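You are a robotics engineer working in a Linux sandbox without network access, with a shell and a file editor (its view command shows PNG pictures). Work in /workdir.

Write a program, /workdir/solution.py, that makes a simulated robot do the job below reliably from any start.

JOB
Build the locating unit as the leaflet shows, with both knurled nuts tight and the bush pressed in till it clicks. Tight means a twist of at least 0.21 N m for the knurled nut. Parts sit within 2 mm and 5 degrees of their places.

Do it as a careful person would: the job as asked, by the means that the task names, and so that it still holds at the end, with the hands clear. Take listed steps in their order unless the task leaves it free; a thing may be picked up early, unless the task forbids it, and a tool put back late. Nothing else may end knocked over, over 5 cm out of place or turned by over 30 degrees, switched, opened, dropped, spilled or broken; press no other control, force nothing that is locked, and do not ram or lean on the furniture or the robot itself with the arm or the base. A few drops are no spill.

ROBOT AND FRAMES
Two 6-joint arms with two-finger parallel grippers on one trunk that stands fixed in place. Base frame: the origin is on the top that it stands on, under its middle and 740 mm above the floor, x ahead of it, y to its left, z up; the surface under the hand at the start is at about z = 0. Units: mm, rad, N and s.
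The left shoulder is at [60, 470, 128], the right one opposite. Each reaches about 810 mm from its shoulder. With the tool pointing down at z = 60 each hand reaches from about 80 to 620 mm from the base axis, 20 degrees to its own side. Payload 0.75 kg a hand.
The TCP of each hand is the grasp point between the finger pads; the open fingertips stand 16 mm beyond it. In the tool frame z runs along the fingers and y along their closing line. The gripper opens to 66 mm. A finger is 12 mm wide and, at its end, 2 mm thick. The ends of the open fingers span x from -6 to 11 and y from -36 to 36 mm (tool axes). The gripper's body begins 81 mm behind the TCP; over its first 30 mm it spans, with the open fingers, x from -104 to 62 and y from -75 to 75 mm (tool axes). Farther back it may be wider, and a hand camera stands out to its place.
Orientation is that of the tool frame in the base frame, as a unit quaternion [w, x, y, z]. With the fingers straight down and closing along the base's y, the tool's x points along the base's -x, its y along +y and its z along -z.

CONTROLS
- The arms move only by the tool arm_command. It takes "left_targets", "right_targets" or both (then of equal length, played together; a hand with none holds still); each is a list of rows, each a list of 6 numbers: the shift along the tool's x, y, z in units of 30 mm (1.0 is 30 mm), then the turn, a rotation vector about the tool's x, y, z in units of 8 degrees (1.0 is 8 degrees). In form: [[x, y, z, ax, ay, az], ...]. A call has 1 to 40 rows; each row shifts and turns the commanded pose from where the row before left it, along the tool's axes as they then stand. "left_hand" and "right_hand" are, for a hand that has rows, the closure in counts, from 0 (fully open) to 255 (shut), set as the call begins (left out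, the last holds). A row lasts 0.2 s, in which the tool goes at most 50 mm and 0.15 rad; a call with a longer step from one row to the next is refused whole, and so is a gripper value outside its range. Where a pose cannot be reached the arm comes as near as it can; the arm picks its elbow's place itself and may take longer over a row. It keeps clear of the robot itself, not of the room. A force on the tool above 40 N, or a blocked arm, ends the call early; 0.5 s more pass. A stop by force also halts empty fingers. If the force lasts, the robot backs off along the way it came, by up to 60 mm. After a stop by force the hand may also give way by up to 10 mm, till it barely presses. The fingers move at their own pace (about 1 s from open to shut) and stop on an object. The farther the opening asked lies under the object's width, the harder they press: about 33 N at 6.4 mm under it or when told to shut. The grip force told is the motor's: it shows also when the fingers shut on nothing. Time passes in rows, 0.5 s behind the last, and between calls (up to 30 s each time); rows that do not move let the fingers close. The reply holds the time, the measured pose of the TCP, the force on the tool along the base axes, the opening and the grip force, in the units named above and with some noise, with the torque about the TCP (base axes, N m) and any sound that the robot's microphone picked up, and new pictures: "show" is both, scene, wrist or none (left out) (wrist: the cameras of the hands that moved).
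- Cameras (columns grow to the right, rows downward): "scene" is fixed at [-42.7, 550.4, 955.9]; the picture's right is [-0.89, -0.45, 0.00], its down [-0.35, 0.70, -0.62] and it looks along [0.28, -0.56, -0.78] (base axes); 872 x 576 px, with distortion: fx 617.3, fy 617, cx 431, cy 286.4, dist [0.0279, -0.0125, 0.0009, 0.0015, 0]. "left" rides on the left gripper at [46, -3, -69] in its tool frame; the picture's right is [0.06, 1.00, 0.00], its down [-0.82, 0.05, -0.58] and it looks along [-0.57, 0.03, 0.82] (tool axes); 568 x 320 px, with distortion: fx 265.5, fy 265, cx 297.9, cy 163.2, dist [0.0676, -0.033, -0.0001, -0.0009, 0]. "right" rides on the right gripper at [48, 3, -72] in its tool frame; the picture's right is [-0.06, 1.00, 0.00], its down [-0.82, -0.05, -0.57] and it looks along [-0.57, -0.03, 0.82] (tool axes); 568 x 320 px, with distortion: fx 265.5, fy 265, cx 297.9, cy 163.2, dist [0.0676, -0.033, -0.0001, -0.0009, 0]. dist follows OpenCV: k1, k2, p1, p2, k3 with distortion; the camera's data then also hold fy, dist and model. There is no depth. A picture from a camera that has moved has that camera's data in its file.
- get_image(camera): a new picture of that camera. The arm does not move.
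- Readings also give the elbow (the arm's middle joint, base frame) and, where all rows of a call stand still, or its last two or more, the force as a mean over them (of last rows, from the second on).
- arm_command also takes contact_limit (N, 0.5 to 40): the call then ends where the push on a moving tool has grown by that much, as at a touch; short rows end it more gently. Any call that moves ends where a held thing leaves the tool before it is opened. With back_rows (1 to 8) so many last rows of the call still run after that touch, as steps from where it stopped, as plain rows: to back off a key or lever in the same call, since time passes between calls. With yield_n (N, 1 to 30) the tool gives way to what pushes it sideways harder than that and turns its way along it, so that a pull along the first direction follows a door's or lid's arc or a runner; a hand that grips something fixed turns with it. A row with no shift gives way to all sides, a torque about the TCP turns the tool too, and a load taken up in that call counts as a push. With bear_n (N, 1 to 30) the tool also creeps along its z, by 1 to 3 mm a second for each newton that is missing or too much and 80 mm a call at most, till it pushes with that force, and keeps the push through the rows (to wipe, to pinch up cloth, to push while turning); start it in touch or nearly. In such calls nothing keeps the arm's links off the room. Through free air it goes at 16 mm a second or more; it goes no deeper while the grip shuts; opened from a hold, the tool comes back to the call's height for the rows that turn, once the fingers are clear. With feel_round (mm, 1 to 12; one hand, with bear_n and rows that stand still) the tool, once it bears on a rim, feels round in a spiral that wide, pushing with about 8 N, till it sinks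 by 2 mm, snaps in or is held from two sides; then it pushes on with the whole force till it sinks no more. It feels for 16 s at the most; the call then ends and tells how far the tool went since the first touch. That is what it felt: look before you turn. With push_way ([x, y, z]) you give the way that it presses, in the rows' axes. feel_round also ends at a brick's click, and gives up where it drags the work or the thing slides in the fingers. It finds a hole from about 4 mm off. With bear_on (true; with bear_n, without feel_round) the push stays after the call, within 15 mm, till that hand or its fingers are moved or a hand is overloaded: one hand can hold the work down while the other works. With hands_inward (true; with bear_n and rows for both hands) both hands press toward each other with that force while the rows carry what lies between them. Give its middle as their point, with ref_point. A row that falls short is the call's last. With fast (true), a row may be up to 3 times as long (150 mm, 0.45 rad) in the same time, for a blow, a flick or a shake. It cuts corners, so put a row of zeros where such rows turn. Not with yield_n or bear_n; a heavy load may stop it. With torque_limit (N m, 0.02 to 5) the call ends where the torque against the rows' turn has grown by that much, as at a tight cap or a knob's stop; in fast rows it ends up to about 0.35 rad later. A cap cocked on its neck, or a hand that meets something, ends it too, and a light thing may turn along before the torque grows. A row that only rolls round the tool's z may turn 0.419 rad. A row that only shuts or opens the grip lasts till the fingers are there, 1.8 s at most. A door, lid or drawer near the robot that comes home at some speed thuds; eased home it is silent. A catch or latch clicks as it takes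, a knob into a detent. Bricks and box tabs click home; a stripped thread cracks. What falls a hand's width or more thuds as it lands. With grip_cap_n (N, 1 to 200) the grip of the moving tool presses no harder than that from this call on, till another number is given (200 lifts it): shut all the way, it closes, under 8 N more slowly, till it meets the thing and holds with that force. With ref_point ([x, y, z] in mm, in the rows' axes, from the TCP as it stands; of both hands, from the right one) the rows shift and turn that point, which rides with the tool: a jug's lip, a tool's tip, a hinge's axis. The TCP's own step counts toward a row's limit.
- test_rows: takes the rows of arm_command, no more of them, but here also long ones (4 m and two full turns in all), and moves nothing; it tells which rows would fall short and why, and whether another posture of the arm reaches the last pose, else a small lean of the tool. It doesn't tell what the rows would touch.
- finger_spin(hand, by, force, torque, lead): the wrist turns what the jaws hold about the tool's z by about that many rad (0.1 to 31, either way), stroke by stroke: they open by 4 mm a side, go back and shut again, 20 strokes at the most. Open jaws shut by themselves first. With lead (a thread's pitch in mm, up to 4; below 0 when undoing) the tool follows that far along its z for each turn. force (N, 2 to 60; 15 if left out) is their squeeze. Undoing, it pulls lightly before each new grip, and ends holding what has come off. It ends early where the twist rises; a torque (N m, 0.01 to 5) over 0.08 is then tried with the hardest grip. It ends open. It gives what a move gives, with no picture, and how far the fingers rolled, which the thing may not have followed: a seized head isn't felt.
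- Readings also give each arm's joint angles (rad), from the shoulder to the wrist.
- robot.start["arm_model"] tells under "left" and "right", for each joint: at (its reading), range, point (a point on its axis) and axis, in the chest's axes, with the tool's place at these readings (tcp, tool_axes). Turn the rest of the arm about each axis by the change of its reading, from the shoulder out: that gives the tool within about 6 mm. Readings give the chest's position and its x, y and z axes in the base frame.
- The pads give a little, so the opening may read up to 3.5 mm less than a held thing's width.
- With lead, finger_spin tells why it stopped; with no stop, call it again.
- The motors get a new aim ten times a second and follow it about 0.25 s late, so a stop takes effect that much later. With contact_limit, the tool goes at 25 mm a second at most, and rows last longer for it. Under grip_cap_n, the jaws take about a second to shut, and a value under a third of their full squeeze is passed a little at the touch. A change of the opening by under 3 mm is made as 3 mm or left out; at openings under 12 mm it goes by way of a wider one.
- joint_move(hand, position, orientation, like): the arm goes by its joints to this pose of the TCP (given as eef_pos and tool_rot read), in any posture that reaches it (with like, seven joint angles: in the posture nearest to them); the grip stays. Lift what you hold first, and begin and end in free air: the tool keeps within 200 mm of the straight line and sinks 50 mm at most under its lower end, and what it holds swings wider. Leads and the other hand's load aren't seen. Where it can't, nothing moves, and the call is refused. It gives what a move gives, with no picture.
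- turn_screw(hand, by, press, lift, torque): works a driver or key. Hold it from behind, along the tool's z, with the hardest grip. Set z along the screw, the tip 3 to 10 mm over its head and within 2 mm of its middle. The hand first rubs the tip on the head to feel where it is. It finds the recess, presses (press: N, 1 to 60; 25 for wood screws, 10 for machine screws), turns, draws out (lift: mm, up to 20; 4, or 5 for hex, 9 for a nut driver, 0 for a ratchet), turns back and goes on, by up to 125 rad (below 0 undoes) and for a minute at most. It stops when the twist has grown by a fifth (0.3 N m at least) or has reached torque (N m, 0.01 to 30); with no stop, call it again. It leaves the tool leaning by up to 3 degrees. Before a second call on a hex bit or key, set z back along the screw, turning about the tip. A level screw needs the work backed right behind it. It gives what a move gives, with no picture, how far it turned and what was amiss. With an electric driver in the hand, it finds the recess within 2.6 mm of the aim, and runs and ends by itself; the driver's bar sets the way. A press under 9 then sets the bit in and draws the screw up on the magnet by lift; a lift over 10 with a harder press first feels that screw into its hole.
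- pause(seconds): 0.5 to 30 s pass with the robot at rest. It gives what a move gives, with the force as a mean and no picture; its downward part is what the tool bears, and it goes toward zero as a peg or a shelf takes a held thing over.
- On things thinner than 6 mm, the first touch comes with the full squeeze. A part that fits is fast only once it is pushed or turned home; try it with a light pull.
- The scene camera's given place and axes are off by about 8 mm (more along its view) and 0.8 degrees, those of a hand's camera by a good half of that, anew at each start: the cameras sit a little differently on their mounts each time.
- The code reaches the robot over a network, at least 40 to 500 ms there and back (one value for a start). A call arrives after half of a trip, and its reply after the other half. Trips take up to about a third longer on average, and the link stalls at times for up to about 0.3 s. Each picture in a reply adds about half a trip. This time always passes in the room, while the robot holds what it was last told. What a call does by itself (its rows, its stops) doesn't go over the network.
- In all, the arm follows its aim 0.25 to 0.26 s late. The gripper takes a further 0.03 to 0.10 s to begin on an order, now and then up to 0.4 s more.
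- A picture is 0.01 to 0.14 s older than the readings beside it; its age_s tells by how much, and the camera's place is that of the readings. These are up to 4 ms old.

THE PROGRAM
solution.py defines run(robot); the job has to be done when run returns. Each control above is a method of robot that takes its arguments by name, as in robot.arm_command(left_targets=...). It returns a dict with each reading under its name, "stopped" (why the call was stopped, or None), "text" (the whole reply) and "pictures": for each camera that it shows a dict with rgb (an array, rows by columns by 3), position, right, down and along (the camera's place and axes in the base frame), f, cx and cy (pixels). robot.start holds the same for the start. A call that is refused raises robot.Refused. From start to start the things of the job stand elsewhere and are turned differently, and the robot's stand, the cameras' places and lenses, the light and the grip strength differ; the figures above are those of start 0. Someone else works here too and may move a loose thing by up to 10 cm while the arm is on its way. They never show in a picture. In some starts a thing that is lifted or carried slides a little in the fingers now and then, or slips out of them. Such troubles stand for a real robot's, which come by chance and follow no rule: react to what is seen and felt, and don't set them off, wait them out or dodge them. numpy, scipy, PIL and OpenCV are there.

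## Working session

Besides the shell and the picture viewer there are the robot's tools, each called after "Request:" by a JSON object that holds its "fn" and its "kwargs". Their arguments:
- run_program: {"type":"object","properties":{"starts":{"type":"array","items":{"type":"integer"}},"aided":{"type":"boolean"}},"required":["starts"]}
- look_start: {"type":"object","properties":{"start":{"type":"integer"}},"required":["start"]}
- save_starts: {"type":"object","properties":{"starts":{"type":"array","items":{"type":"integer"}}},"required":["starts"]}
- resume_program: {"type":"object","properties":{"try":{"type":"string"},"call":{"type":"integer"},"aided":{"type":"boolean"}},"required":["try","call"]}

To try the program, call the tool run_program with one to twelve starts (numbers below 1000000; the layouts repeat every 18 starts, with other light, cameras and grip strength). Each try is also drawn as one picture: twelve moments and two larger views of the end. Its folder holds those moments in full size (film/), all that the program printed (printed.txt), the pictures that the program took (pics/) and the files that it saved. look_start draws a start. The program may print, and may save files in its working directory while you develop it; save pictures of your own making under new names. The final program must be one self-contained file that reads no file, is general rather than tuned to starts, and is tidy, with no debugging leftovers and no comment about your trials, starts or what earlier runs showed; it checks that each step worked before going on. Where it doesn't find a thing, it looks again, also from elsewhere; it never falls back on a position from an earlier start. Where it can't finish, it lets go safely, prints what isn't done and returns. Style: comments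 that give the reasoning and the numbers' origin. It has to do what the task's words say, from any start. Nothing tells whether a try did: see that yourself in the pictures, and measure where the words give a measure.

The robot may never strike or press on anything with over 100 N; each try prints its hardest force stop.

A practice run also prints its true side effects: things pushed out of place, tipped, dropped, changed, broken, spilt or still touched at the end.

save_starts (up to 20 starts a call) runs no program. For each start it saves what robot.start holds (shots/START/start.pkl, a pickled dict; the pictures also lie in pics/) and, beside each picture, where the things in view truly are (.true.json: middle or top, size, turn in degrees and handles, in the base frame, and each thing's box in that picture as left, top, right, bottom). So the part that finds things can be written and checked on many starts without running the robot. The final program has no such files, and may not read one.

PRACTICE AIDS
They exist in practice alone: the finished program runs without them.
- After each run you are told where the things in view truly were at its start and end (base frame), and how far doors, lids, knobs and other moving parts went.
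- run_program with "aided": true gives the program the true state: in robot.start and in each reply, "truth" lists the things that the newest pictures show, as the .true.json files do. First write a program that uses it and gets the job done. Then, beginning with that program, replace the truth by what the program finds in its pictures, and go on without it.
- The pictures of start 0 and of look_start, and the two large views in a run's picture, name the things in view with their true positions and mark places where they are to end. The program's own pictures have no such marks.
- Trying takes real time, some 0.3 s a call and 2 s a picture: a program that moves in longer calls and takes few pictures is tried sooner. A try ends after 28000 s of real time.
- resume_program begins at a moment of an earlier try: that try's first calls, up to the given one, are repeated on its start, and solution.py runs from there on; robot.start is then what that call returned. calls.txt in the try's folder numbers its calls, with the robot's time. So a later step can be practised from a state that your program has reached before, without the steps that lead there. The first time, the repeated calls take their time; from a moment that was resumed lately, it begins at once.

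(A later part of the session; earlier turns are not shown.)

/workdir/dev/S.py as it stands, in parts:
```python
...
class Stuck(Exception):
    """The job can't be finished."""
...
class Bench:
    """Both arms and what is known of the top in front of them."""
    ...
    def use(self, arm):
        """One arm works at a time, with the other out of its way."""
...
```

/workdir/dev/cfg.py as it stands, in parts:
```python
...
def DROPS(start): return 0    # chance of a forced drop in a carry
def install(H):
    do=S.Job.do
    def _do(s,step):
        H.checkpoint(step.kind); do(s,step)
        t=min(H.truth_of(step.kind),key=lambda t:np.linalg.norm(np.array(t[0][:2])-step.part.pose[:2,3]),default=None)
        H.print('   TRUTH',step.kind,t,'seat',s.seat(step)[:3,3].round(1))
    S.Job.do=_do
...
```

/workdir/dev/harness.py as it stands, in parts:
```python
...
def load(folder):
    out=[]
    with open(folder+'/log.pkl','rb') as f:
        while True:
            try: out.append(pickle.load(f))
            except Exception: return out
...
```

```bash
cd /workdir && python - <<'E'
import glob,os,numpy as np,time
for d in sorted(glob.glob('runs/01[678]_start*')):
    if not os.path.exists(d+'/calls.txt'): continue
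    T=np.array([float(l.split()[1]) for l in open(d+'/calls.txt')]); dt=np.diff(T)
    cpu=[l for l in open(d+'/printed.txt') if 'cpu' in l]
    print(d[5:],len(T),' '.join('%.1f'%np.percentile(dt[i:i+40],20) for i in range(0,len(dt),40)),cpu[-1].strip() if cpu else '')
E
dmesg 2>/dev/null | head -5; uname -a; ps aux | head -20; free -m; df -h /workdir | tail -1
```

```text
016_start1 502 3.3 1.8 1.4 1.1 0.2 0.2 1.5 1.5 1.2 1.5 1.2 1.2 1.1 [502] cpu 64 s
016_start10 406 3.5 1.7 1.5 1.5 1.3 1.3 1.1 1.1 1.1 1.1 1.1 [406] cpu 64 s
016_start11 1480 3.6 1.9 2.2 1.6 1.3 0.3 0.3 0.3 0.3 0.3 0.3 0.3 0.3 0.3 0.3 0.3 0.3 0.3 0.3 0.3 0.3 0.3 0.3 0.3 0.3 0.3 0.3 0.3 0.3 0.3 0.3 0.3 0.3 0.3 0.3 0.3 0.3 [1480] cpu 176 s
016_start14 319 3.3 1.4 1.4 1.4 1.3 1.4 1.1 1.0 [319] cpu 46 s
016_start15 357 3.4 1.8 1.4 1.4 1.3 1.3 1.0 1.0 1.0 [357] cpu 56 s
016_start16 443 3.3 1.8 1.5 1.5 1.4 1.5 1.3 1.1 0.1 0.1 1.3 3.4 [443] cpu 65 s
016_start17 388 3.3 1.3 1.4 0.9 1.3 1.2 1.0 1.1 1.2 1.2 [388] cpu 55 s
016_start2 376 3.4 1.5 1.4 1.4 1.2 1.2 1.0 1.0 1.2 1.2 [376] cpu 60 s
016_start3 330 3.4 1.4 1.6 1.6 1.3 1.1 1.3 1.3 1.3 [330] cpu 48 s
016_start5 368 3.1 1.8 1.4 1.5 1.2 1.2 1.0 1.0 1.0 1.0 [368] cpu 57 s
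016_start6 385 2.9 1.4 1.5 1.4 1.4 1.5 1.2 1.2 1.1 1.1 [385] cpu 58 s
016_start9 357 3.1 3.0 1.4 1.4 1.4 1.3 1.3 1.1 1.0 [357] cpu 63 s
017_start18 507 3.5 1.5 1.6 1.7 1.5 1.3 1.1 1.1 1.1 1.1 1.1 1.3 1.3 [507] cpu 54 s
017_start19 117 3.2 1.9 1.9 [117] cpu 38 s
017_start22 231 3.6 1.7 2.1 2.3 2.4 2.4 [231] cpu 220 s
017_start23 308 3.2 2.2 1.5 1.6 1.9 2.3 0.2 2.7 [308] cpu 218 s
017_start24 454 3.2 1.6 1.5 1.3 1.4 1.4 0.9 1.0 0.9 1.4 1.7 1.4 [454] cpu 53 s
017_start25 262 3.3 1.4 2.6 4.7 2.4 5.0 1.2 [262] cpu 305 s
017_start26 5717 3.4 3.1 1.2 1.5 1.5 1.3 1.4 1.0 1.4 1.0 1.0 1.0 1.0 1.0 1.0 1.0 1.0 1.0 1.0 1.0 1.0 1.0 1.0 1.0 1.0 1.0 1.0 1.0 1.0 1.0 1.0 1.0 1.0 1.0 1.0 1.0 1.0 1.0 1.0 1.0 1.0 1.0 1.0 1.0 1.0 1.0 1.0 1.0 1.0 1.0 1.0 1.0 1.0 1.0 1.0 1.0 1.0 1.0 1.0 1.0 1.0 1.0 1.0 1.0 1.0 1.0 1.0 1.0 1.0 1.0 1.0 1.0 1.0 1.0 1.0 1.0 1.0 1.0 1.0 1.0 1.0 1.0 1.0 1.0 1.0 1.0 1.0 1.0 1.0 1.0 1.0 1.0 1.0 1.0 1.0 1.0 1.0 1.0 1.0 1.0 1.0 1.0 1.0 1.0 1.0 1.0 1.0 1.0 1.0 1.0 1.0 1.0 1.0 1.0 1.0 1.0 1.0 1.0 1.0 1.0 1.0 1.0 1.0 1.0 1.0 1.0 1.0 1.0 1.0 1.0 1.0 1.0 1.0 1.0 1.0 1.0 1.0 1.0 1.0 1.0 1.0 1.0 1.0 [5717] cpu 116 s
017_start27 661 3.3 2.4 1.5 1.5 1.5 1.3 1.1 1.1 1.1 1.1 1.3 2.0 1.9 1.7 1.5 1.9 1.4 [661] cpu 106 s
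017_start28 441 3.5 2.4 1.4 1.4 1.2 1.2 1.0 1.0 1.0 1.4 2.0 [441] cpu 190 s
017_start30 140 3.4 1.2 5.6 2.7 [140] cpu 124 s
017_start31 140 3.5 1.7 4.5 4.3 [140] cpu 137 s
017_start32 407 3.7 1.7 1.7 1.7 1.7 1.9 1.3 1.3 1.3 1.5 1.6 [407] cpu 54 s
018_start19 509 3.2 1.6 1.5 0.2 0.1 1.1 1.4 1.4 1.1 1.2 1.1 1.5 1.4 [509] cpu 64 s
018_start20 448 3.6 2.2 1.6 1.7 1.5 1.5 1.2 1.2 1.2 1.2 1.4 1.5 [448] cpu 67 s
018_start21 424 3.1 1.4 1.5 1.6 1.2 1.0 1.0 1.0 1.2 5.9 2.0 [424] cpu 152 s
018_start23 426 3.4 1.5 1.5 1.4 1.4 1.3 1.1 1.4 1.1 1.3 1.4 [426] cpu 67 s
018_start24 441 3.3 1.5 1.5 1.4 1.4 1.3 0.9 0.9 1.0 1.0 1.3 [441] cpu 55 s
018_start27 399 2.5 3.7 4.9 3.9 1.7 1.6 2.3 2.2 1.7 1.0 [399] cpu 82 s
018_start28 464 3.3 3.3 1.4 1.6 1.0 1.3 1.0 1.0 1.0 1.2 1.2 1.3 [464] cpu 83 s
018_start29 486 3.3 1.4 1.4 0.0 1.3 1.2 1.0 0.9 1.0 0.9 1.1 1.2 1.3 [486] cpu 56 s
018_start30 439 3.4 1.6 1.5 1.3 1.4 1.3 1.6 1.0 1.8 1.7 1.6 [439] cpu 185 s
018_start33 458 3.5 1.5 1.5 1.7 1.3 1.3 1.1 1.1 1.1 1.1 1.5 1.4 [458] cpu 63 s
018_start34 498 3.4 1.9 1.4 1.4 1.4 1.2 1.0 1.5 1.0 0.1 0.1 0.1 1.4 [498] cpu 64 s
018_start35 420 3.7 1.7 1.9 1.1 1.7 1.6 1.3 1.3 1.3 1.5 1.5 [420] cpu 53 s
Linux vm 7.3.0-fc-v793 #1 SMP PREEMPT_DYNAMIC Tue Jan  1 00:00:00 UTC 1980 x86_64 GNU/Linux
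USER       PID %CPU %MEM    VSZ   RSS TTY      STAT START   TIME COMMAND
root         1  0.3  0.3  67156 14364 ?        S<Ll Dec26   3:06 /process_api --firecracker-init --addr 0.0.0.0:2024 --max-ws-buffer-size 32768 --block-local-connections --log-vsock-port 5002 --control-vsock-port 5001 --listen-vsock-port 2024 --tcp-readiness-only --auth-required
root         2  0.0  0.0      0     0 ?        S    Dec26   0:00 [kthreadd]
root         3  0.0  0.0      0     0 ?        S    Dec26   0:00 [pool_workqueue_release]
root         4  0.0  0.0      0     0 ?        I<   Dec26   0:00 [kworker/R-rcu_gp]
root         5  0.0  0.0      0     0 ?        I<   Dec26   0:00 [kworker/R-sync_wq]
root         6  0.0  0.0      0     0 ?        I<   Dec26   0:00 [kworker/R-kvfree_rcu_reclaim]
root         7  0.0  0.0      0     0 ?        I<   Dec26   0:00 [kworker/R-slub_flushwq]
root         8  0.0  0.0      0     0 ?        I<   Dec26   0:00 [kworker/R-netns]
root        10  0.0  0.0      0     0 ?        I<   Dec26   0:00 [kworker/0:0H-kblockd]
root        13  0.0  0.0      0     0 ?        I<   Dec26   0:00 [kworker/R-mm_percpu_wq]
root        14  0.0  0.0      0     0 ?        S    Dec26   0:00 [ksoftirqd/0]
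root        15  0.0  0.0      0     0 ?        I    Dec26   0:05 [rcu_preempt]
root        16  0.0  0.0      0     0 ?        S    Dec26   0:00 [rcu_exp_par_gp_kthread_worker/0]
root        17  0.0  0.0      0     0 ?        S    Dec26   0:00 [rcu_exp_gp_kthread_worker]
root        18  0.0  0.0      0     0 ?        S    Dec26   0:00 [migration/0]
root        19  0.0  0.0      0     0 ?        I<   Dec26   0:00 [kworker/R-vmap_drain]
root        20  0.0  0.0      0     0 ?        I<   Dec26   0:00 [kworker/R-vmap_drain_helpers]
root        21  0.0  0.0      0     0 ?        S    Dec26   0:00 [cpuhp/0]
root        22  0.0  0.0      0     0 ?        S    Dec26   0:00 [cpuhp/1]
               total        used        free      shared  buff/cache   available
Mem:            3984         396        3513          13         333        3588
Swap:              0           0           0
/dev/vda        252G  9.4G   72G  12% /
```

```bash
cd /workdir && python - <<'E'
import re
s=open('dev/cfg.py').read()
s=s.replace("def install(H):\n","def MAXCALLS(start): return 50 if start==40 else 1300\ndef install(H):\n    use=S.Bench.use\n    def _use(s,arm):\n        if H.G['n']>MAXCALLS(H.G.get('start')): raise S.Stuck('call limit of the harness')\n        return use(s,arm)\n    S.Bench.use=_use\n",1)
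open('dev/cfg.py','w').write(s)
E
./build.sh dev; cp dev/S.py runs/020_S.py; cp dev/cfg.py runs/020_cfg.py; cat src/c_vision.py
```

```text
# ---------------------------------------------------------------------------------------------- pictures

# Ranges of log(red / green), log(blue / green) and log(green), each less that of the wooden top in the same
# camera, which takes out the light and the colour cast. They were read off the things in many pictures.
COLOURS = {
    'wood': ((-0.05, 0.07), (-0.1, 0.06), (-0.6, 0.4)),
    'white': ((-0.26, -0.12), (0.17, 0.36), (-0.25, 1.0)),
    'steel': ((-0.3, -0.12), (0.19, 0.45), (-0.5, 1.0)),
    'polished': ((-0.3, 0.02), (0.0, 0.45), (-0.8, 0.8)),
    'black': ((-0.32, -0.08), (0.17, 0.5), (-2.5, -0.15)),
    'dark': ((-0.32, 0.05), (-0.08, 0.5), (-2.5, -0.6)),
    'yellow': ((-0.26, 0.1), (-2.0, -0.32), (-0.8, 0.8)),
    'brass': ((-0.2, 0.1), (-2.0, 0.3), (-0.8, 0.9)),
    'orange': ((0.2, 0.8), (-1.0, 0.05), (-1.0, 0.5)),
    'red': ((0.38, 1.5), (0.17, 0.5), (-1.3, 0.3)),
    'green': ((-1.8, -0.65), (-0.4, 0.25), (-0.6, 0.6)),
    'blue': ((-1.5, -0.48), (0.65, 1.4), (-1.2, 0.4)),
}
MIRRORS = ('steel', 'polished')    # these take on the colour of what is next to them


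def sample(image, pixels, how=cv2.INTER_LINEAR):
    pixels = pixels.astype(np.float32)
    return cv2.remap(image, pixels[..., 0], pixels[..., 1], how)


class View:
    """A picture freed of its distortion. Poses are given in the camera's frame."""

    def __init__(self, picture, camera):
        self.camera = camera
        self.focal, self.centre = np.array([picture['f'], picture['fy']]), np.array([picture['cx'], picture['cy']])
        matrix = np.array([[self.focal[0], 0, self.centre[0]], [0, self.focal[1], self.centre[1]], [0, 0, 1]])
        height, width = picture['rgb'].shape[:2]
        u, v = cv2.initUndistortRectifyMap(matrix, np.array(picture['dist'], float), None, matrix, (width, height), cv2.CV_32F)
        straight = cv2.remap(picture['rgb'].astype(np.float32), u, v, cv2.INTER_CUBIC, borderMode=cv2.BORDER_REPLICATE)
        self.image = np.maximum(cv2.GaussianBlur(straight, (0, 0), 0.7), 0)
        self.valid = ((u > 2) & (u < width - 3) & (v > 2) & (v < height - 3)).astype(np.uint8)
        self.valid[[0, -1]] = self.valid[:, [0, -1]] = 0
        self.frame = self.valid.copy()
        # Slopes are taken as a share of the brightness around, so that an edge in the shade counts as well.
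        self.brightness = cv2.GaussianBlur(self.image.mean(2), (0, 0), 4) + 40
        self.slopes = [cv2.Sobel(self.image, -1, i, 1 - i, scale=1 / 8) for i in (1, 0)]
        self.wood = np.zeros(3)
        self.likeness = {}

    def project(self, points):
        return points[..., :2] / np.maximum(points[..., 2:], 1) * self.focal + self.centre

    def shows(self, points):
        pixels = np.clip(self.project(points).round(), 0, np.array(self.valid.shape[::-1]) - 1).astype(int)
        return (self.valid[pixels[..., 1], pixels[..., 0]] > 0) & (points[..., 2] > 20)

    def normals(self, points, tangents):
        along = unit(self.project(points + 0.1 * tangents) - self.project(points))
        return np.c_[-along[:, 1], along[:, 0]]

    def variant(self, **changes):
        """A copy with some fields changed, less what was worked out from them."""
        view = copy.copy(self)
        view.__dict__ = {name: value for name, value in vars(self).items() if name not in ('ridges', 'by_hue')}
        view.__dict__.update(changes, likeness={})
        return view

    def without_fingers(self, tool, width, outline_only=False):
        """A held part lies between the fingers, so they can't hide it; for it only their outline is left out."""
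        valid = self.frame.copy()
        for side in (-1, 1):
            corners = self.project(apply(tool, finger_outline(width, side)))
            # Behind its tapered end a finger widens and fills the picture's lower corner.
            back = corners[0] + 0.15 * (corners[0] - corners[1])
            beyond = [corners[-1] + 3 * (corners[-1] - corners[-2]), (back[0] + side * 900, 2000), back + (side * 900, -150), back]
            polygon = [np.vstack([corners, beyond]).round().astype(np.int32)]
            if not outline_only:
                cv2.fillPoly(valid, polygon, 0)
            cv2.polylines(valid, polygon, True, 0, 5 if outline_only else 7)
        return self.variant(valid=valid)

    @cached_property
    def by_hue(self):
        """The view with the edges of its hue alone. Steel stands out from the wood in it, and its highlights don't."""
        hue = cv2.GaussianBlur(self.tints[..., 0] - self.tints[..., 1], (0, 0), 0.7)
        slopes = [cv2.Sobel(hue, -1, i, 1 - i, scale=1 / 8) * self.brightness for i in (1, 0)]
        return self.variant(slopes=[np.dstack([slope, 0 * slope]) for slope in slopes])

    @cached_property
    def tints(self):
        red, green, blue = np.log(self.image + 10).transpose(2, 0, 1)
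        return np.dstack([red - green, blue - green, green])

    def like(self, colour):
        """How well each pixel fits a colour, from 0 to 1."""
        if colour not in self.likeness:
            low, high = np.array(COLOURS[colour]).T + self.wood
            outside = np.maximum(np.maximum(low - self.tints, self.tints - high), 0) / (0.06, 0.08, 0.15)
            self.likeness[colour] = (np.exp(-0.5 * (outside ** 2).sum(2)) * self.valid).astype(np.float32)
        return self.likeness[colour]

    @staticmethod
    def strength(contrast):
        """Grain and noise stay under about 1.5 % of the brightness a pixel; 5 % is a clear edge."""
        return np.clip((contrast - 0.015) / 0.035, 0, 1)

    @cached_property
    def ridges(self):
        """Thin edges as vectors at twice their angle, so that clutter of all directions sums to nothing."""
        across, down = self.slopes
        double = np.dstack([(across ** 2 - down ** 2).sum(2), 2 * (across * down).sum(2)])
        size = np.sqrt(np.linalg.norm(double, axis=2))
        angle = 0.5 * np.arctan2(double[..., 1], double[..., 0])
        grid, step = np.dstack(np.indices(size.shape)[::-1]), np.dstack([np.cos(angle), np.sin(angle)])
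        crest = (size >= sample(size, grid + step)) & (size > sample(size, grid - step))
        return (unit(double) * (self.strength(size / self.brightness) * crest * self.valid)[..., None]).astype(np.float32)

    def crossings(self, pixels, normals, reach, contrast):
        """The edges met along each normal: their offsets in pixels and their strengths."""
        offsets = np.arange(-reach, reach + 0.1, 0.5)
        path = pixels[:, None] + offsets[:, None] * normals[:, None]
        across, down = (sample(slope, path, cv2.INTER_CUBIC) for slope in self.slopes)
        nx, ny = normals.T[:, :, None, None]
        size, skew = np.linalg.norm(across * nx + down * ny, axis=2), np.linalg.norm(across * ny - down * nx, axis=2)
        before, here, after = size[:, :-2], size[:, 1:-1], size[:, 2:]
        crest = (here > before) & (here >= after) & (here > 1.6 * skew[:, 1:-1])
        crest &= sample(self.valid, path[:, 1:-1], cv2.INTER_NEAREST) > 0
        peak = np.clip(0.25 * (before - after) / np.minimum(before - 2 * here + after, -1e-6), -0.5, 0.5)
        return offsets[1:-1] + peak, crest * self.strength(here / contrast / np.maximum(sample(self.brightness, path[:, 1:-1]), 40))


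class Match:
    """A shape fitted to the edges in a view.

    It starts from one pose and is held near the expected one by that pose's covariance. The outcome: pose,
    information (what the picture alone tells about it), seen (the share of its edges in sight), quality (the
    share of those that were found), rims (the same without the flanks, which fit as well when the thing slides
    along them) and colour (how well its skin has the right one).
    """

    def __init__(self, view, shape, start, expected, covariance, others, reach):
        view = view.by_hue if shape.by_hue else view
        self.view, self.shape, self.pose = view, shape, start
        self.seen = self.quality = self.rims = self.colour = self.strain = 0.0
        firmness = np.linalg.inv(covariance)
        # Each sample is drawn to the edges near it; "near" narrows from the reach down to under a pixel, or the slack.
        slack = max(1.0, shape.slack * view.focal[0] / max(start[2, 3], 50))
        for widths in np.geomspace(max(reach / 2, slack), 0.7 * slack, 12).reshape(4, 3):
            samples = shape.edges(inverse(self.pose)[:3, 3])
            in_sight = self._in_sight(samples[:, :3], others)
            self.seen, samples = in_sight.sum() / max(len(samples), 1), samples[in_sight]
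            if len(samples) < 10:
                self.seen = 0.0
                return
            points, rotation = apply(self.pose, samples[:, :3]), self.pose[:3, :3]
            pixels, normals = view.project(points), view.normals(points, samples[:, 3:6] @ rotation.T)
            pull = normals * view.focal / points[:, 2:]
            pull = np.c_[pull, -(pull * points[:, :2]).sum(1) / points[:, 2]] @ rotation
            jacobian = np.c_[pull, np.cross(samples[:, :3], pull)]
            offsets, strengths = view.crossings(pixels, normals, np.ceil(2 * widths[0]) + 1, shape.contrast)
            # Neighbouring samples err alike, so all together count as 40 at most, of half a pixel each.
            trust = min(1, 40 / len(samples), len(np.unique(pixels // 3, axis=0)) / len(samples)) / (0.5 * slack) ** 2
            step, strain = np.zeros(6), between(expected, self.pose)
            for width in np.repeat(widths, 2):
                near = strengths * np.exp(-0.5 * ((offsets - (jacobian @ step)[:, None]) / width) ** 2)
                total = near.sum(1) + 1e-9
                weighted = jacobian.T * (trust * total / (total + 0.25))
                self.information, pull = weighted @ jacobian, weighted @ ((near * offsets).sum(1) / total)
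                step = np.linalg.solve(self.information + firmness, pull - firmness @ strain)
            self.pose, self.pull = moved(self.pose, step), pull - self.information @ step
        found = (strengths * (abs(offsets - (jacobian @ step)[:, None]) < slack)).max(1)
        self.quality, self.rims = found.mean(), found @ samples[:, 6] / max(samples[:, 6].sum(), 1)
        self.strain = np.sqrt((strain + step) @ firmness @ (strain + step))
        self.colour = self._likeness(shape.skin, others, 1) * (1 - self._likeness(shape.beside, others, 0))

    def _likeness(self, points, others, unseen):
        points = points[~self.shape.body.hide(points, inverse(self.pose)[:3, 3])]
        points = apply(self.pose, points[self._in_sight(points, others)])
        return sample(self.view.like(self.shape.colour), self.view.project(points)[None]).mean() if len(points) else unseen

    @property
    def merit(self):
        return (self.quality + self.rims) / 2 * (0.5 + 0.5 * self.colour) * min(1, 0.5 + self.seen) - 0.01 * self.strain

    @property
    def convincing(self):
        return self.seen > 0.15 and self.quality > 0.5 and self.strain < 6 and (self.colour > 0.4 or self.shape.colour in MIRRORS)

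    def _in_sight(self, points, others):
        points = apply(self.pose, points)
        return self.view.shows(points) & ~others.hide(points, np.zeros(3))


def best_shifts(view, shape, starts, plane, radius):
    """Slides each start pose over a disc in a plane (two unit vectors); gives (score, pose), the best first."""
    view = view.by_hue if shape.by_hue else view
    pixel = max(starts[0][2, 3], 50) / view.focal[0]
    blur = float(np.clip(radius / pixel / 8, 1.5, 5).round(0))
    key = ('ridges', blur)
    if key not in view.likeness:
        view.likeness[key] = cv2.GaussianBlur(view.ridges, (0, 0), blur) * np.float32(2.5 * blur)
    steps = np.arange(-radius, radius + 1e-6, radius / np.ceil(radius / (1.4 * blur * pixel)))
    shifts = np.array([(a, b) for a in steps for b in steps if np.hypot(a, b) <= radius + 1e-6]) @ plane
    found = []
    for start in starts:
        eye = inverse(start)[:3, 3]
        samples = shape.edges(eye)
        samples = samples[::len(samples) // 130 + 1]
        points = apply(start, samples[:, :3])
        nx, ny = view.normals(points, samples[:, 3:6] @ start[:3, :3].T).T
        ridges = sample(view.likeness[key], view.project(points + shifts[:, None]))
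        scores = np.minimum(ridges[..., 0] * (nx * nx - ny * ny) + ridges[..., 1] * 2 * nx * ny, 1).mean(1)
        skin = apply(start, shape.skin[~shape.body.hide(shape.skin, eye)])
        if len(skin):
            scores *= 0.2 + sample(view.like(shape.colour), view.project(skin + shifts[:, None])).mean(1)
        if len(shape.beside):
            scores *= 1 - sample(view.like(shape.colour), view.project(apply(start, shape.beside) + shifts[:, None])).mean(1)
        found.append((scores.max(), pose(shifts[scores.argmax()]) @ start))
    return sorted(found, key=lambda entry: -entry[0])
```

Request:
{"fn": "run_program", "kwargs": {"starts": [40], "aided": true}}

```text
start 40: the program ran to its end; ended at 273 s after 54 calls; force stops 0; side effects: none; picture: runs/020_start40/film.png
truly, at the start (base frame, mm): riser block middle [125.0, 180.0, 15.0], turned -95.0 degrees; blue shim middle [405.0, 439.0, 23.0], turned -90.0 degrees; red shim middle [255.0, 439.0, 22.0], turned -90.0 degrees; pin retainer middle [357.0, 266.0, 7.0], turned -46.0 degrees; dowel middle [250.0, -156.0, 38.0], turned 99.0 degrees; thick washer middle [279.0, -339.0, 36.0], turned 99.0 degrees; dowel middle [259.0, -215.0, 38.0], turned 99.0 degrees; thick washer middle [205.0, -350.0, 36.0], turned 99.0 degrees; rest ring middle [128.0, 25.0, 6.0], turned 78.0 degrees; bullet nose pin middle [310.0, -58.0, 37.0], turned -101.0 degrees; knurled nut middle [174.0, -158.0, 32.0], turned 99.0 degrees; knurled nut middle [184.0, -222.0, 32.0], turned 99.0 degrees; pin bush middle [195.0, -286.0, 31.0], turned 99.0 degrees; leaflet middle [544.0, 97.0, 133.0], turned -92.0 degrees; parts board middle [224.0, -246.0, 19.0], turned -81.0 degrees; green shim middle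 [330.0, 439.0, 22.0], turned -90.0 degrees
truly, at the end (base frame, mm): riser block middle [125.0, 180.0, 15.0], turned -95.0 degrees; blue shim middle [405.0, 439.0, 23.0], turned -90.0 degrees; red shim middle [255.0, 439.0, 22.0], turned -90.0 degrees; pin retainer middle [357.0, 266.0, 7.0], turned -46.0 degrees; dowel middle [250.0, -156.0, 38.0], turned 99.0 degrees; thick washer middle [279.0, -339.0, 36.0], turned 99.0 degrees; dowel middle [259.0, -215.0, 38.0], turned 99.0 degrees; thick washer middle [205.0, -350.0, 36.0], turned 99.0 degrees; rest ring middle [128.0, 25.0, 6.0], turned 78.0 degrees; bullet nose pin middle [310.0, -58.0, 37.0], turned -101.0 degrees; knurled nut middle [174.0, -158.0, 32.0], turned 99.0 degrees; knurled nut middle [184.0, -222.0, 32.0], turned 99.0 degrees; pin bush middle [195.0, -286.0, 31.0], turned 99.0 degrees; green shim middle [330.0, 439.0, 22.0], turned -90.0 degrees; shim rest middle [330.0, 439.0, 10.0], turned -90.0 degrees; calculator middle [570.0, 520.0, 10.0], turned -78.0 degrees
[51] STOPPED call limit of the harness
[54] cpu 69 s
```

```bash
cd /workdir; cat runs/020_start40/verbose.txt | cut -c1-200; cat src/b_shapes.py
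```

```text
[6 14s]     found base [219.  48.  -0.] up 1.0 aslant False q 0.92 r 0.93 c 1.00 seen 0.85 d 413
[6 14s]     found leaflet [500. 114.   0.] up 1.0 aslant False q 0.98 r 0.98 c 0.91 seen 0.89 d 585
[14 59s]     found board [510. 190.  -0.] up 1.0 aslant False q 0.84 r 0.84 c 0.84 seen 0.44 d 661
[51 255s] STOPPED call limit of the harness
[54 273s] cpu 69 s
# ---------------------------------------------------------------------------------------------- models of the things

def line(start, end, spacing=3.5):
    """Edge samples, each a point and a tangent."""
    start, end = np.array(start, float), np.array(end, float)
    count = max(2, round(np.linalg.norm(end - start) / spacing))
    along = (np.arange(count)[:, None] + 0.5) / count
    return np.c_[start + along * (end - start), np.tile(unit(end - start), (count, 1))]


def outline(corners, spacing=3.5):
    return np.vstack([line(a, b, spacing) for a, b in zip(corners, corners[1:] + corners[:1])])


def rectangle(half_x, half_y, z, x=0, spacing=3.5):
    return outline([(x + i * half_x, j * half_y, z) for i, j in ((-1, -1), (1, -1), (1, 1), (-1, 1))], spacing)


def circle(radius, z, x=0, y=0, count=16):
    angles = np.linspace(0, 2 * np.pi, max(count, round(3 * radius)), endpoint=False)
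    c, s = np.cos(angles), np.sin(angles)
    return np.c_[x + radius * c, y + radius * s, z + 0 * c, -s, c, 0 * c]


def block(half_x, half_y, height, x=0):
    """A solid: its middle's pose, its half sizes, and whether it is round about its z."""
    return pose((x, 0, height / 2)), (half_x, half_y, height / 2), False


def cylinder(radius, bottom, top, x=0, y=0):
    return pose((x, y, (bottom + top) / 2)), (radius, radius, (top - bottom) / 2), True


class Solids:
    """Blocks and cylinders, for lines of sight and for distances."""

    def __init__(self, solids):
        self.inverses = np.array([inverse(middle) for middle, _, _ in solids]).reshape(-1, 4, 4)
        self.halves = np.array([half for _, half, _ in solids], float).reshape(-1, 1, 3)
        self.round = np.array([is_round for _, _, is_round in solids], bool).reshape(-1, 1)

    def _local(self, points):
        return points @ self.inverses[:, :3, :3].transpose(0, 2, 1) + self.inverses[:, None, :3, 3]

    def hide(self, points, eye, margin=-0.5):
        """Which points are hidden from the eye. With the solids shrunk a little, their own edges are not."""
        half = self.halves + margin
        start = self._local(points)
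        way = self._local(eye[None]) - start + 1e-9
        one, other = (-half - start) / way, (half - start) / way
        enter, leave = np.minimum(one, other).max(2), np.maximum(one, other).min(2)
        square = (way[..., :2] ** 2).sum(2)
        nearest = -(start[..., :2] * way[..., :2]).sum(2) / square
        chord = np.sqrt(np.maximum(nearest ** 2 - ((start[..., :2] ** 2).sum(2) - half[..., 0] ** 2) / square, 0))
        enter = np.where(self.round, np.maximum(enter, nearest - chord), enter)
        leave = np.where(self.round, np.minimum(leave, nearest + chord), leave)
        return (np.minimum(leave, 1) > np.maximum(enter, 0)).any(0)

    def distance(self, points):
        """From each point to the nearest solid; below zero inside."""
        local = self._local(points)
        out = np.abs(local) - self.halves
        radial = np.hypot(local[..., 0], local[..., 1]) - self.halves[..., 0]
        out[..., 0] = np.where(self.round, radial, out[..., 0])
        out[..., 1] = np.where(self.round, -1e3, out[..., 1])
        return (np.linalg.norm(np.maximum(out, 0), axis=2) + np.minimum(out.max(2), 0)).min(0, initial=1e3)


class Shape:
    """A thing's solids, edges and colour, with the origin in the middle of its underside.

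    turned holds (x, y, profile of radii and heights) of its round portions, whose outline depends on the view;
    skin holds points that show its colour, beside points that don't; period is the turn after which it looks
    alike (0 if it is round); contrast scales how strong an edge has to be; deck is the height of its flat top.
    """

    own = np.eye(4)    # the part's own frame, which differs once it has toppled
    by_hue, slack = False, 0.0    # whether its edges are sought in the picture's hue, and how many mm they may be off

    def __init__(self, solids=(), edges=(), turned=(), skin=(), beside=(), colour=None, period=0.0, contrast=1.0, deck=0.0):
        self.solids, self.colour, self.period, self.contrast, self.deck = list(solids), colour, period, contrast, deck
        self.fixed_edges = np.vstack([np.zeros((0, 6)), *edges])
        self.skin, self.beside = (np.vstack([np.zeros((0, 6)), *samples])[:, :3] for samples in (skin, beside))
        flanks = [np.zeros((0, 5))]
        for x, y, profile in turned:
            for (r0, z0), (r1, z1) in zip(profile, profile[1:]):
                if z1 > z0:
                    self.solids.append(cylinder(min(r0, r1), z0, z1, x, y))
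                    flanks += [[x, y, r, z, (r1 - r0) / (z1 - z0)] for r, _, z, *_ in line((r0, 0, z0), (r1, 0, z1), 2.2)]
        self.flanks = np.vstack(flanks)
        self.body = Solids(self.solids)
        self.radius = np.linalg.norm(self.fixed_edges[:, :2], axis=1).max(initial=0)

    def edges(self, eye):
        """The edge samples that the thing itself doesn't hide from an eye given in its own frame.

        A last column is 1 for a true edge and 0 for the outline of a round flank.
        """
        x, y, radius, z, slope = self.flanks.T
        grazing = (radius + slope * (eye[2] - z)) / (np.hypot(eye[0] - x, eye[1] - y) + 1e-9)
        samples = [np.c_[self.fixed_edges, np.ones(len(self.fixed_edges))]]
        for side in (-1, 1):
            angle = np.arctan2(eye[1] - y, eye[0] - x) + side * np.arccos(np.clip(grazing, -1, 1))
            c, s = np.cos(angle), np.sin(angle)
            samples.append(np.c_[x + radius * c, y + radius * s, z, slope * c, slope * s, 1 + 0 * c, 0 * c][abs(grazing) < 0.9])
        samples = np.vstack(samples)
        return samples[~self.body.hide(samples[:, :3], eye)]


class Toppled(Shape):
    """A round part that has fallen over by so many degrees. It may be given the shape that its hue shows."""

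    def __init__(self, upright, angle, in_hue=None):
        rims = upright.fixed_edges[:, :3]
        own = pose(rotation=rot_y(angle * DEG)) @ pose((0, 0, -rims[:, 2].max() / 2))
        self.upright, self.own = in_hue or upright, raised(own, -apply(own, rims)[:, 2].min())
        self.by_hue, self.slack = (True, 1.0) if in_hue else (False, 0.0)
        super().__init__([(self.own @ middle, half, is_round) for middle, half, is_round in upright.solids],
                         [self._carry(self.upright.fixed_edges)], skin=[self._carry(np.tile(self.upright.skin, 2))],
                         colour=upright.colour, period=0 if angle == 180 else 2 * np.pi, contrast=self.upright.contrast)

    def _carry(self, samples):
        return np.c_[apply(self.own, samples[:, :3]), samples[:, 3:6] @ self.own[:3, :3].T, samples[:, 6:]]

    def edges(self, eye):
        return self._carry(self.upright.edges(apply(inverse(self.own), eye)))


def plate(thickness, colour, marks=(), bosses=()):
    """The plates are 124 x 40 mm, with holes for the studs and the dowels."""
    holes = [circle(radius, thickness, side * x) for side in (-1, 1) for x, radius in ((STUD_Y, 5.7), (DOWEL_Y, 6.3))]
    corners = [line((x, y, 0), (x, y, thickness)) for x in (-61.9, 61.9) for y in (-19.9, 19.9)]
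    edges = [rectangle(62, 20, thickness), rectangle(61.5, 19.5, 0), *corners, *holes, *marks]
    skin = [line((-60, y, thickness), (60, y, thickness), 10) for y in (-14, 14)]
    return Shape([block(62, 20, thickness), *bosses], edges, skin=skin, colour=colour, period=np.pi, deck=thickness)


def round_part(profile, rims, skin, colour, contrast=1.0):
    return Shape(edges=[circle(*rim, count=26) for rim in rims], turned=[(0, 0, profile)],
                 skin=[circle(*ring) for ring in skin], colour=colour, contrast=contrast)


def dowel(*marks):
    """It mirrors what is around it, so its outline is faint."""
    return round_part([(5.9, 0), (5.9, 65)], [(5.9, 1), (4.9, 65), *marks], [(6, 35), (6, 55)], 'steel', 0.6)


def leaflet():
    """A sheet of 421 x 303 mm leaning back by 30 degrees on a prop; the origin is under the sheet's middle."""
    sheet, prop = pose((-76, 0, 2), rot_y(30 * DEG)), pose((117, 0, 0), rot_y(-9 * DEG))
    face = [tuple(corner) for corner in apply(sheet, [(0, -210.5, 0), (0, 210.5, 0), (0, 210.5, 303), (0, -210.5, 303)])]
    slabs = [(sheet @ pose((10, 0, 151)), (10, 210, 151), False), (prop @ pose((-10, 0, 132)), (10, 210, 132), False)]
    return Shape(slabs, [outline(face, 9)], colour='white', period=2 * np.pi, contrast=1.5, beside=[line((-95, -200, 0), (-95, 200, 0), 20)],
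                 skin=[line(*apply(sheet, [(-1, -200, up), (-1, 200, up)]), 40) for up in (30, 120, 210, 285)])


# All sizes were measured by fitting these models to close pictures from many sides.
BASE_TOP, BOARD_TOP, RAIL_TOP, STUD_TOP = 24.0, 22.0, 20.0, 90.0
DOWEL_Y, STUD_Y = 26.0, 48.0
SHAPES = {
    'base': Shape([block(54.5, 89.5, BASE_TOP)],
                  [rectangle(54.3, 89.2, BASE_TOP), rectangle(54.6, 89.5, 0, spacing=7), rectangle(6.9, 45, BASE_TOP, -42.1)]
                  + [circle(6.5, BASE_TOP, 0, y) for y in (-DOWEL_Y, DOWEL_Y)]
                  + [circle(3.9, STUD_TOP, 0, y) for y in (-STUD_Y, STUD_Y)]
                  + [circle(5, 28.3, x, y) for x in (-41, 41) for y in (-76, 76)],
                  turned=[(0, y, [(4.8, BASE_TOP), (4.8, STUD_TOP)]) for y in (-STUD_Y, STUD_Y)],
                  skin=[rectangle(27, 82, BASE_TOP, spacing=15), line((48, -60, BASE_TOP), (48, 60, BASE_TOP), 15)],
                  colour='steel', period=2 * np.pi, deck=BASE_TOP),
    'board': Shape([block(130, 75, BOARD_TOP)], [rectangle(129.6, 74.6, BOARD_TOP, spacing=6), rectangle(129.6, 74.4, 0, spacing=12)],
                   skin=[rectangle(122, 67, BOARD_TOP, spacing=25), line((-100, 0, BOARD_TOP), (100, 0, BOARD_TOP), 25)],
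                   beside=[rectangle(145, 90, 0, spacing=25)], colour='white', period=np.pi, deck=BOARD_TOP),
    'leaflet': leaflet(),
    'rails': Shape([block(5, 38, RAIL_TOP, x) for x in (-33, 33)]),
    'riser': plate(30, 'yellow'),
    'blue shim': plate(5, 'blue'),
    'green shim': plate(4, 'green'),
    'red shim': plate(3, 'red'),
    'retainer': plate(14, 'black', [circle(11.5, 14), circle(14.85, 14.5), circle(18, 14.5)], [cylinder(17.5, 10, 14)]),
    'dowel': dowel(),
    'washer': round_part([(12.8, 0), (12.8, 4)], [(12.8, 0.5), (12.7, 3.9), (5.7, 4)], [(9.5, 4)], 'steel'),
    'nut': round_part([(10, 0), (10, 6), (15.05, 6), (15.05, 20)], [(5.4, 0), (9.8, 0), (14.9, 6), (14.75, 20), (5.4, 20)],
                      [(8, 0), (12.5, 6), (15.1, 13), (10, 20)], 'black'),
    'bush': round_part([(11.3, 0), (11.3, 13.5), (13.8, 13.5), (13.8, 17)], [(8.5, 0), (11.3, 1.2), (13.7, 17), (8.5, 17)],
                       [(11, 17), (11.3, 6)], 'brass'),
    'ring': round_part([(16.9, 0), (16.9, 12)], [(16.85, 0), (16.85, 11.7), (8.4, 11.7)], [(12.7, 12)], 'orange'),
    'pin': round_part([(7.7, 0), (7.7, 27), (11.45, 27), (11.45, 56), (9, 66), (4, 74)], [(7.7, 0), (11.45, 27), (4, 74)],
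                      [(11.45, 45), (10.2, 61), (6.5, 70)], 'polished'),
}
# Where parts are kept, by what lies under them: the dowels stand in holes of the board, whose dark rim shows
# better than they do, the washers lie on its posts, and the shims on two rails.
KEPT = {('dowel', 'board'): (dowel((7.6, 17)), 5.0), ('washer', 'board'): (SHAPES['washer'], 34.0),
        **{(kind, None): (SHAPES[kind], RAIL_TOP) for kind in SHAPES if 'shim' in kind}}
# How a part that has slipped out may lie: on its side or upside down. The bush's flange keeps its axis aslant.
TOPPLED = {kind: [Toppled(SHAPES[kind], angle) for angle in angles]
           for kind, angles in (('dowel', [90]), ('pin', [90]), ('ring', [90]), ('nut', [90, 180]), ('bush', [79.5, 180]))}
TOPPLED['nut'][0].colour = 'dark'    # on its side it shows mostly its knurl, which takes on the tint of the wood
# A dowel that lies on the wood mirrors it along its sides, so the steel's hue shows in a strip only 8 to 11 mm wide.
ON_WOOD = {TOPPLED['dowel'][0]: Toppled(SHAPES['dowel'], 90, round_part(
    [(4.7, 1), (4.7, 64)], [(4.7, 1), (4.7, 64)], [(5.9, 15), (5.9, 50)], 'steel'))}
# The robot's own stand: the camera mast at the origin, and each arm's foot plate and turret.
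STAND = [cylinder(50, 0, 50), cylinder(35, 50, 400, -10)] + [
    cylinder(radius, 0, top, *SHOULDER[hand][:2]) for hand in HANDS for radius, top in ((105, 15), (70, 130))]


def finger_outline(width, side):
    """A finger as its hand's camera sees it (tool frame): down its back, round its tip and up its inner edge."""
    corners = np.array([(14.79, 14.87, -15), (9.01, 2.17, 14), (7.5, 0, 15.35), (0, 0, 15.1), (-1.38, 0, 14), (-21.18, 5.53, -40)])
    return (corners + (0, width / 2, 0)) * (1, side, 1)


def fingers(width):
    outlines = [finger_outline(width, side) for side in (-1, 1)]
    return Shape(edges=[line(corners[i], corners[i + 1], 1.5) for corners in outlines for i in (0, 2, 4)], contrast=4)
```

```bash
cd /workdir && grep -n joint_move runs/019_start40/calls.txt | tr '\n' ';'; echo; export PYTHONPATH=$PYTHONPATH:/workdir/dev; python - <<'E'
import json,glob,os,numpy as np,cv2
jm=[int(l.split()[0]) for l in open('runs/019_start40/calls.txt') if 'joint_move' in l]
for f in sorted(glob.glob('runs/019_start40/pics/*t.json')):
    k=int(os.path.basename(f)[:3])
    if any(-3<=k-j<=2 for j in jm if j>5):
        c=json.load(open(f)); print(os.path.basename(f),c['position'],c['along'])
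# wall: project lines x=const on z=0 in the scene picture
for s,bx in ((40,240),(45,190),(37,340)):
    c=json.load(open(f'runs/019_start{s}/pics/000_scene.json')); im=cv2.imread(f'runs/019_start{s}/pics/000_scene.png')
    R=np.array([c['right'],c['down'],c['along']])
    for dx,col in ((400,(0,255,0)),(450,(0,255,255)),(500,(0,0,255))):
        P=np.array([[bx+dx,y,0] for y in range(-700,900,50)],float); Q=(P-c['position'])@R.T; Q=Q[Q[:,2]>50]; u=Q[:,:2]/Q[:,2:]*c['f']+(c['cx'],c['cy'])
        cv2.polylines(im,[u.round().astype(np.int32)],False,col,1)
    cv2.imwrite(f'tmp/w{s}.png',cv2.resize(im,None,fx=.62,fy=.62,interpolation=cv2.INTER_AREA))
cv2.imwrite('tmp/a.png',np.hstack([cv2.imread(f'tmp/w{s}.png') for s in (40,45,37)]))
E
```

```text
1:1 0.8 s joint_move;3:3 3.7 s joint_move;66:66 407.9 s joint_move;106:106 772.2 s joint_move;108:108 774.5 s joint_move;110:110 776.7 s joint_move;
063_left.json [419.8, 160.7, 224.5] [0.3095, 0.565, -0.7648]
064_left.json [428.5, 236.6, 223.8] [0.2178, 0.6131, -0.7593]
066_left.json [374.3, 28.2, 223.0] [0.4858, 0.4285, -0.7618]
067_left.json [459.1, 298.4, 200.7] [0.1394, -0.708, -0.6922]
103_left.json [238.1, 386.3, 232.4] [-0.2668, -0.4524, -0.851]
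104_left.json [507.3, 703.2, 228.9] [0.322, -0.4066, -0.855]
106_left.json [447.3, 188.1, 229.5] [-0.225, -0.469, -0.8541]
108_right.json [155.4, -104.1, 218.2] [0.5975, -0.1082, -0.7945]
111_left.json [239.5, 575.5, 231.6] [0.2357, -0.4737, -0.8486]
```

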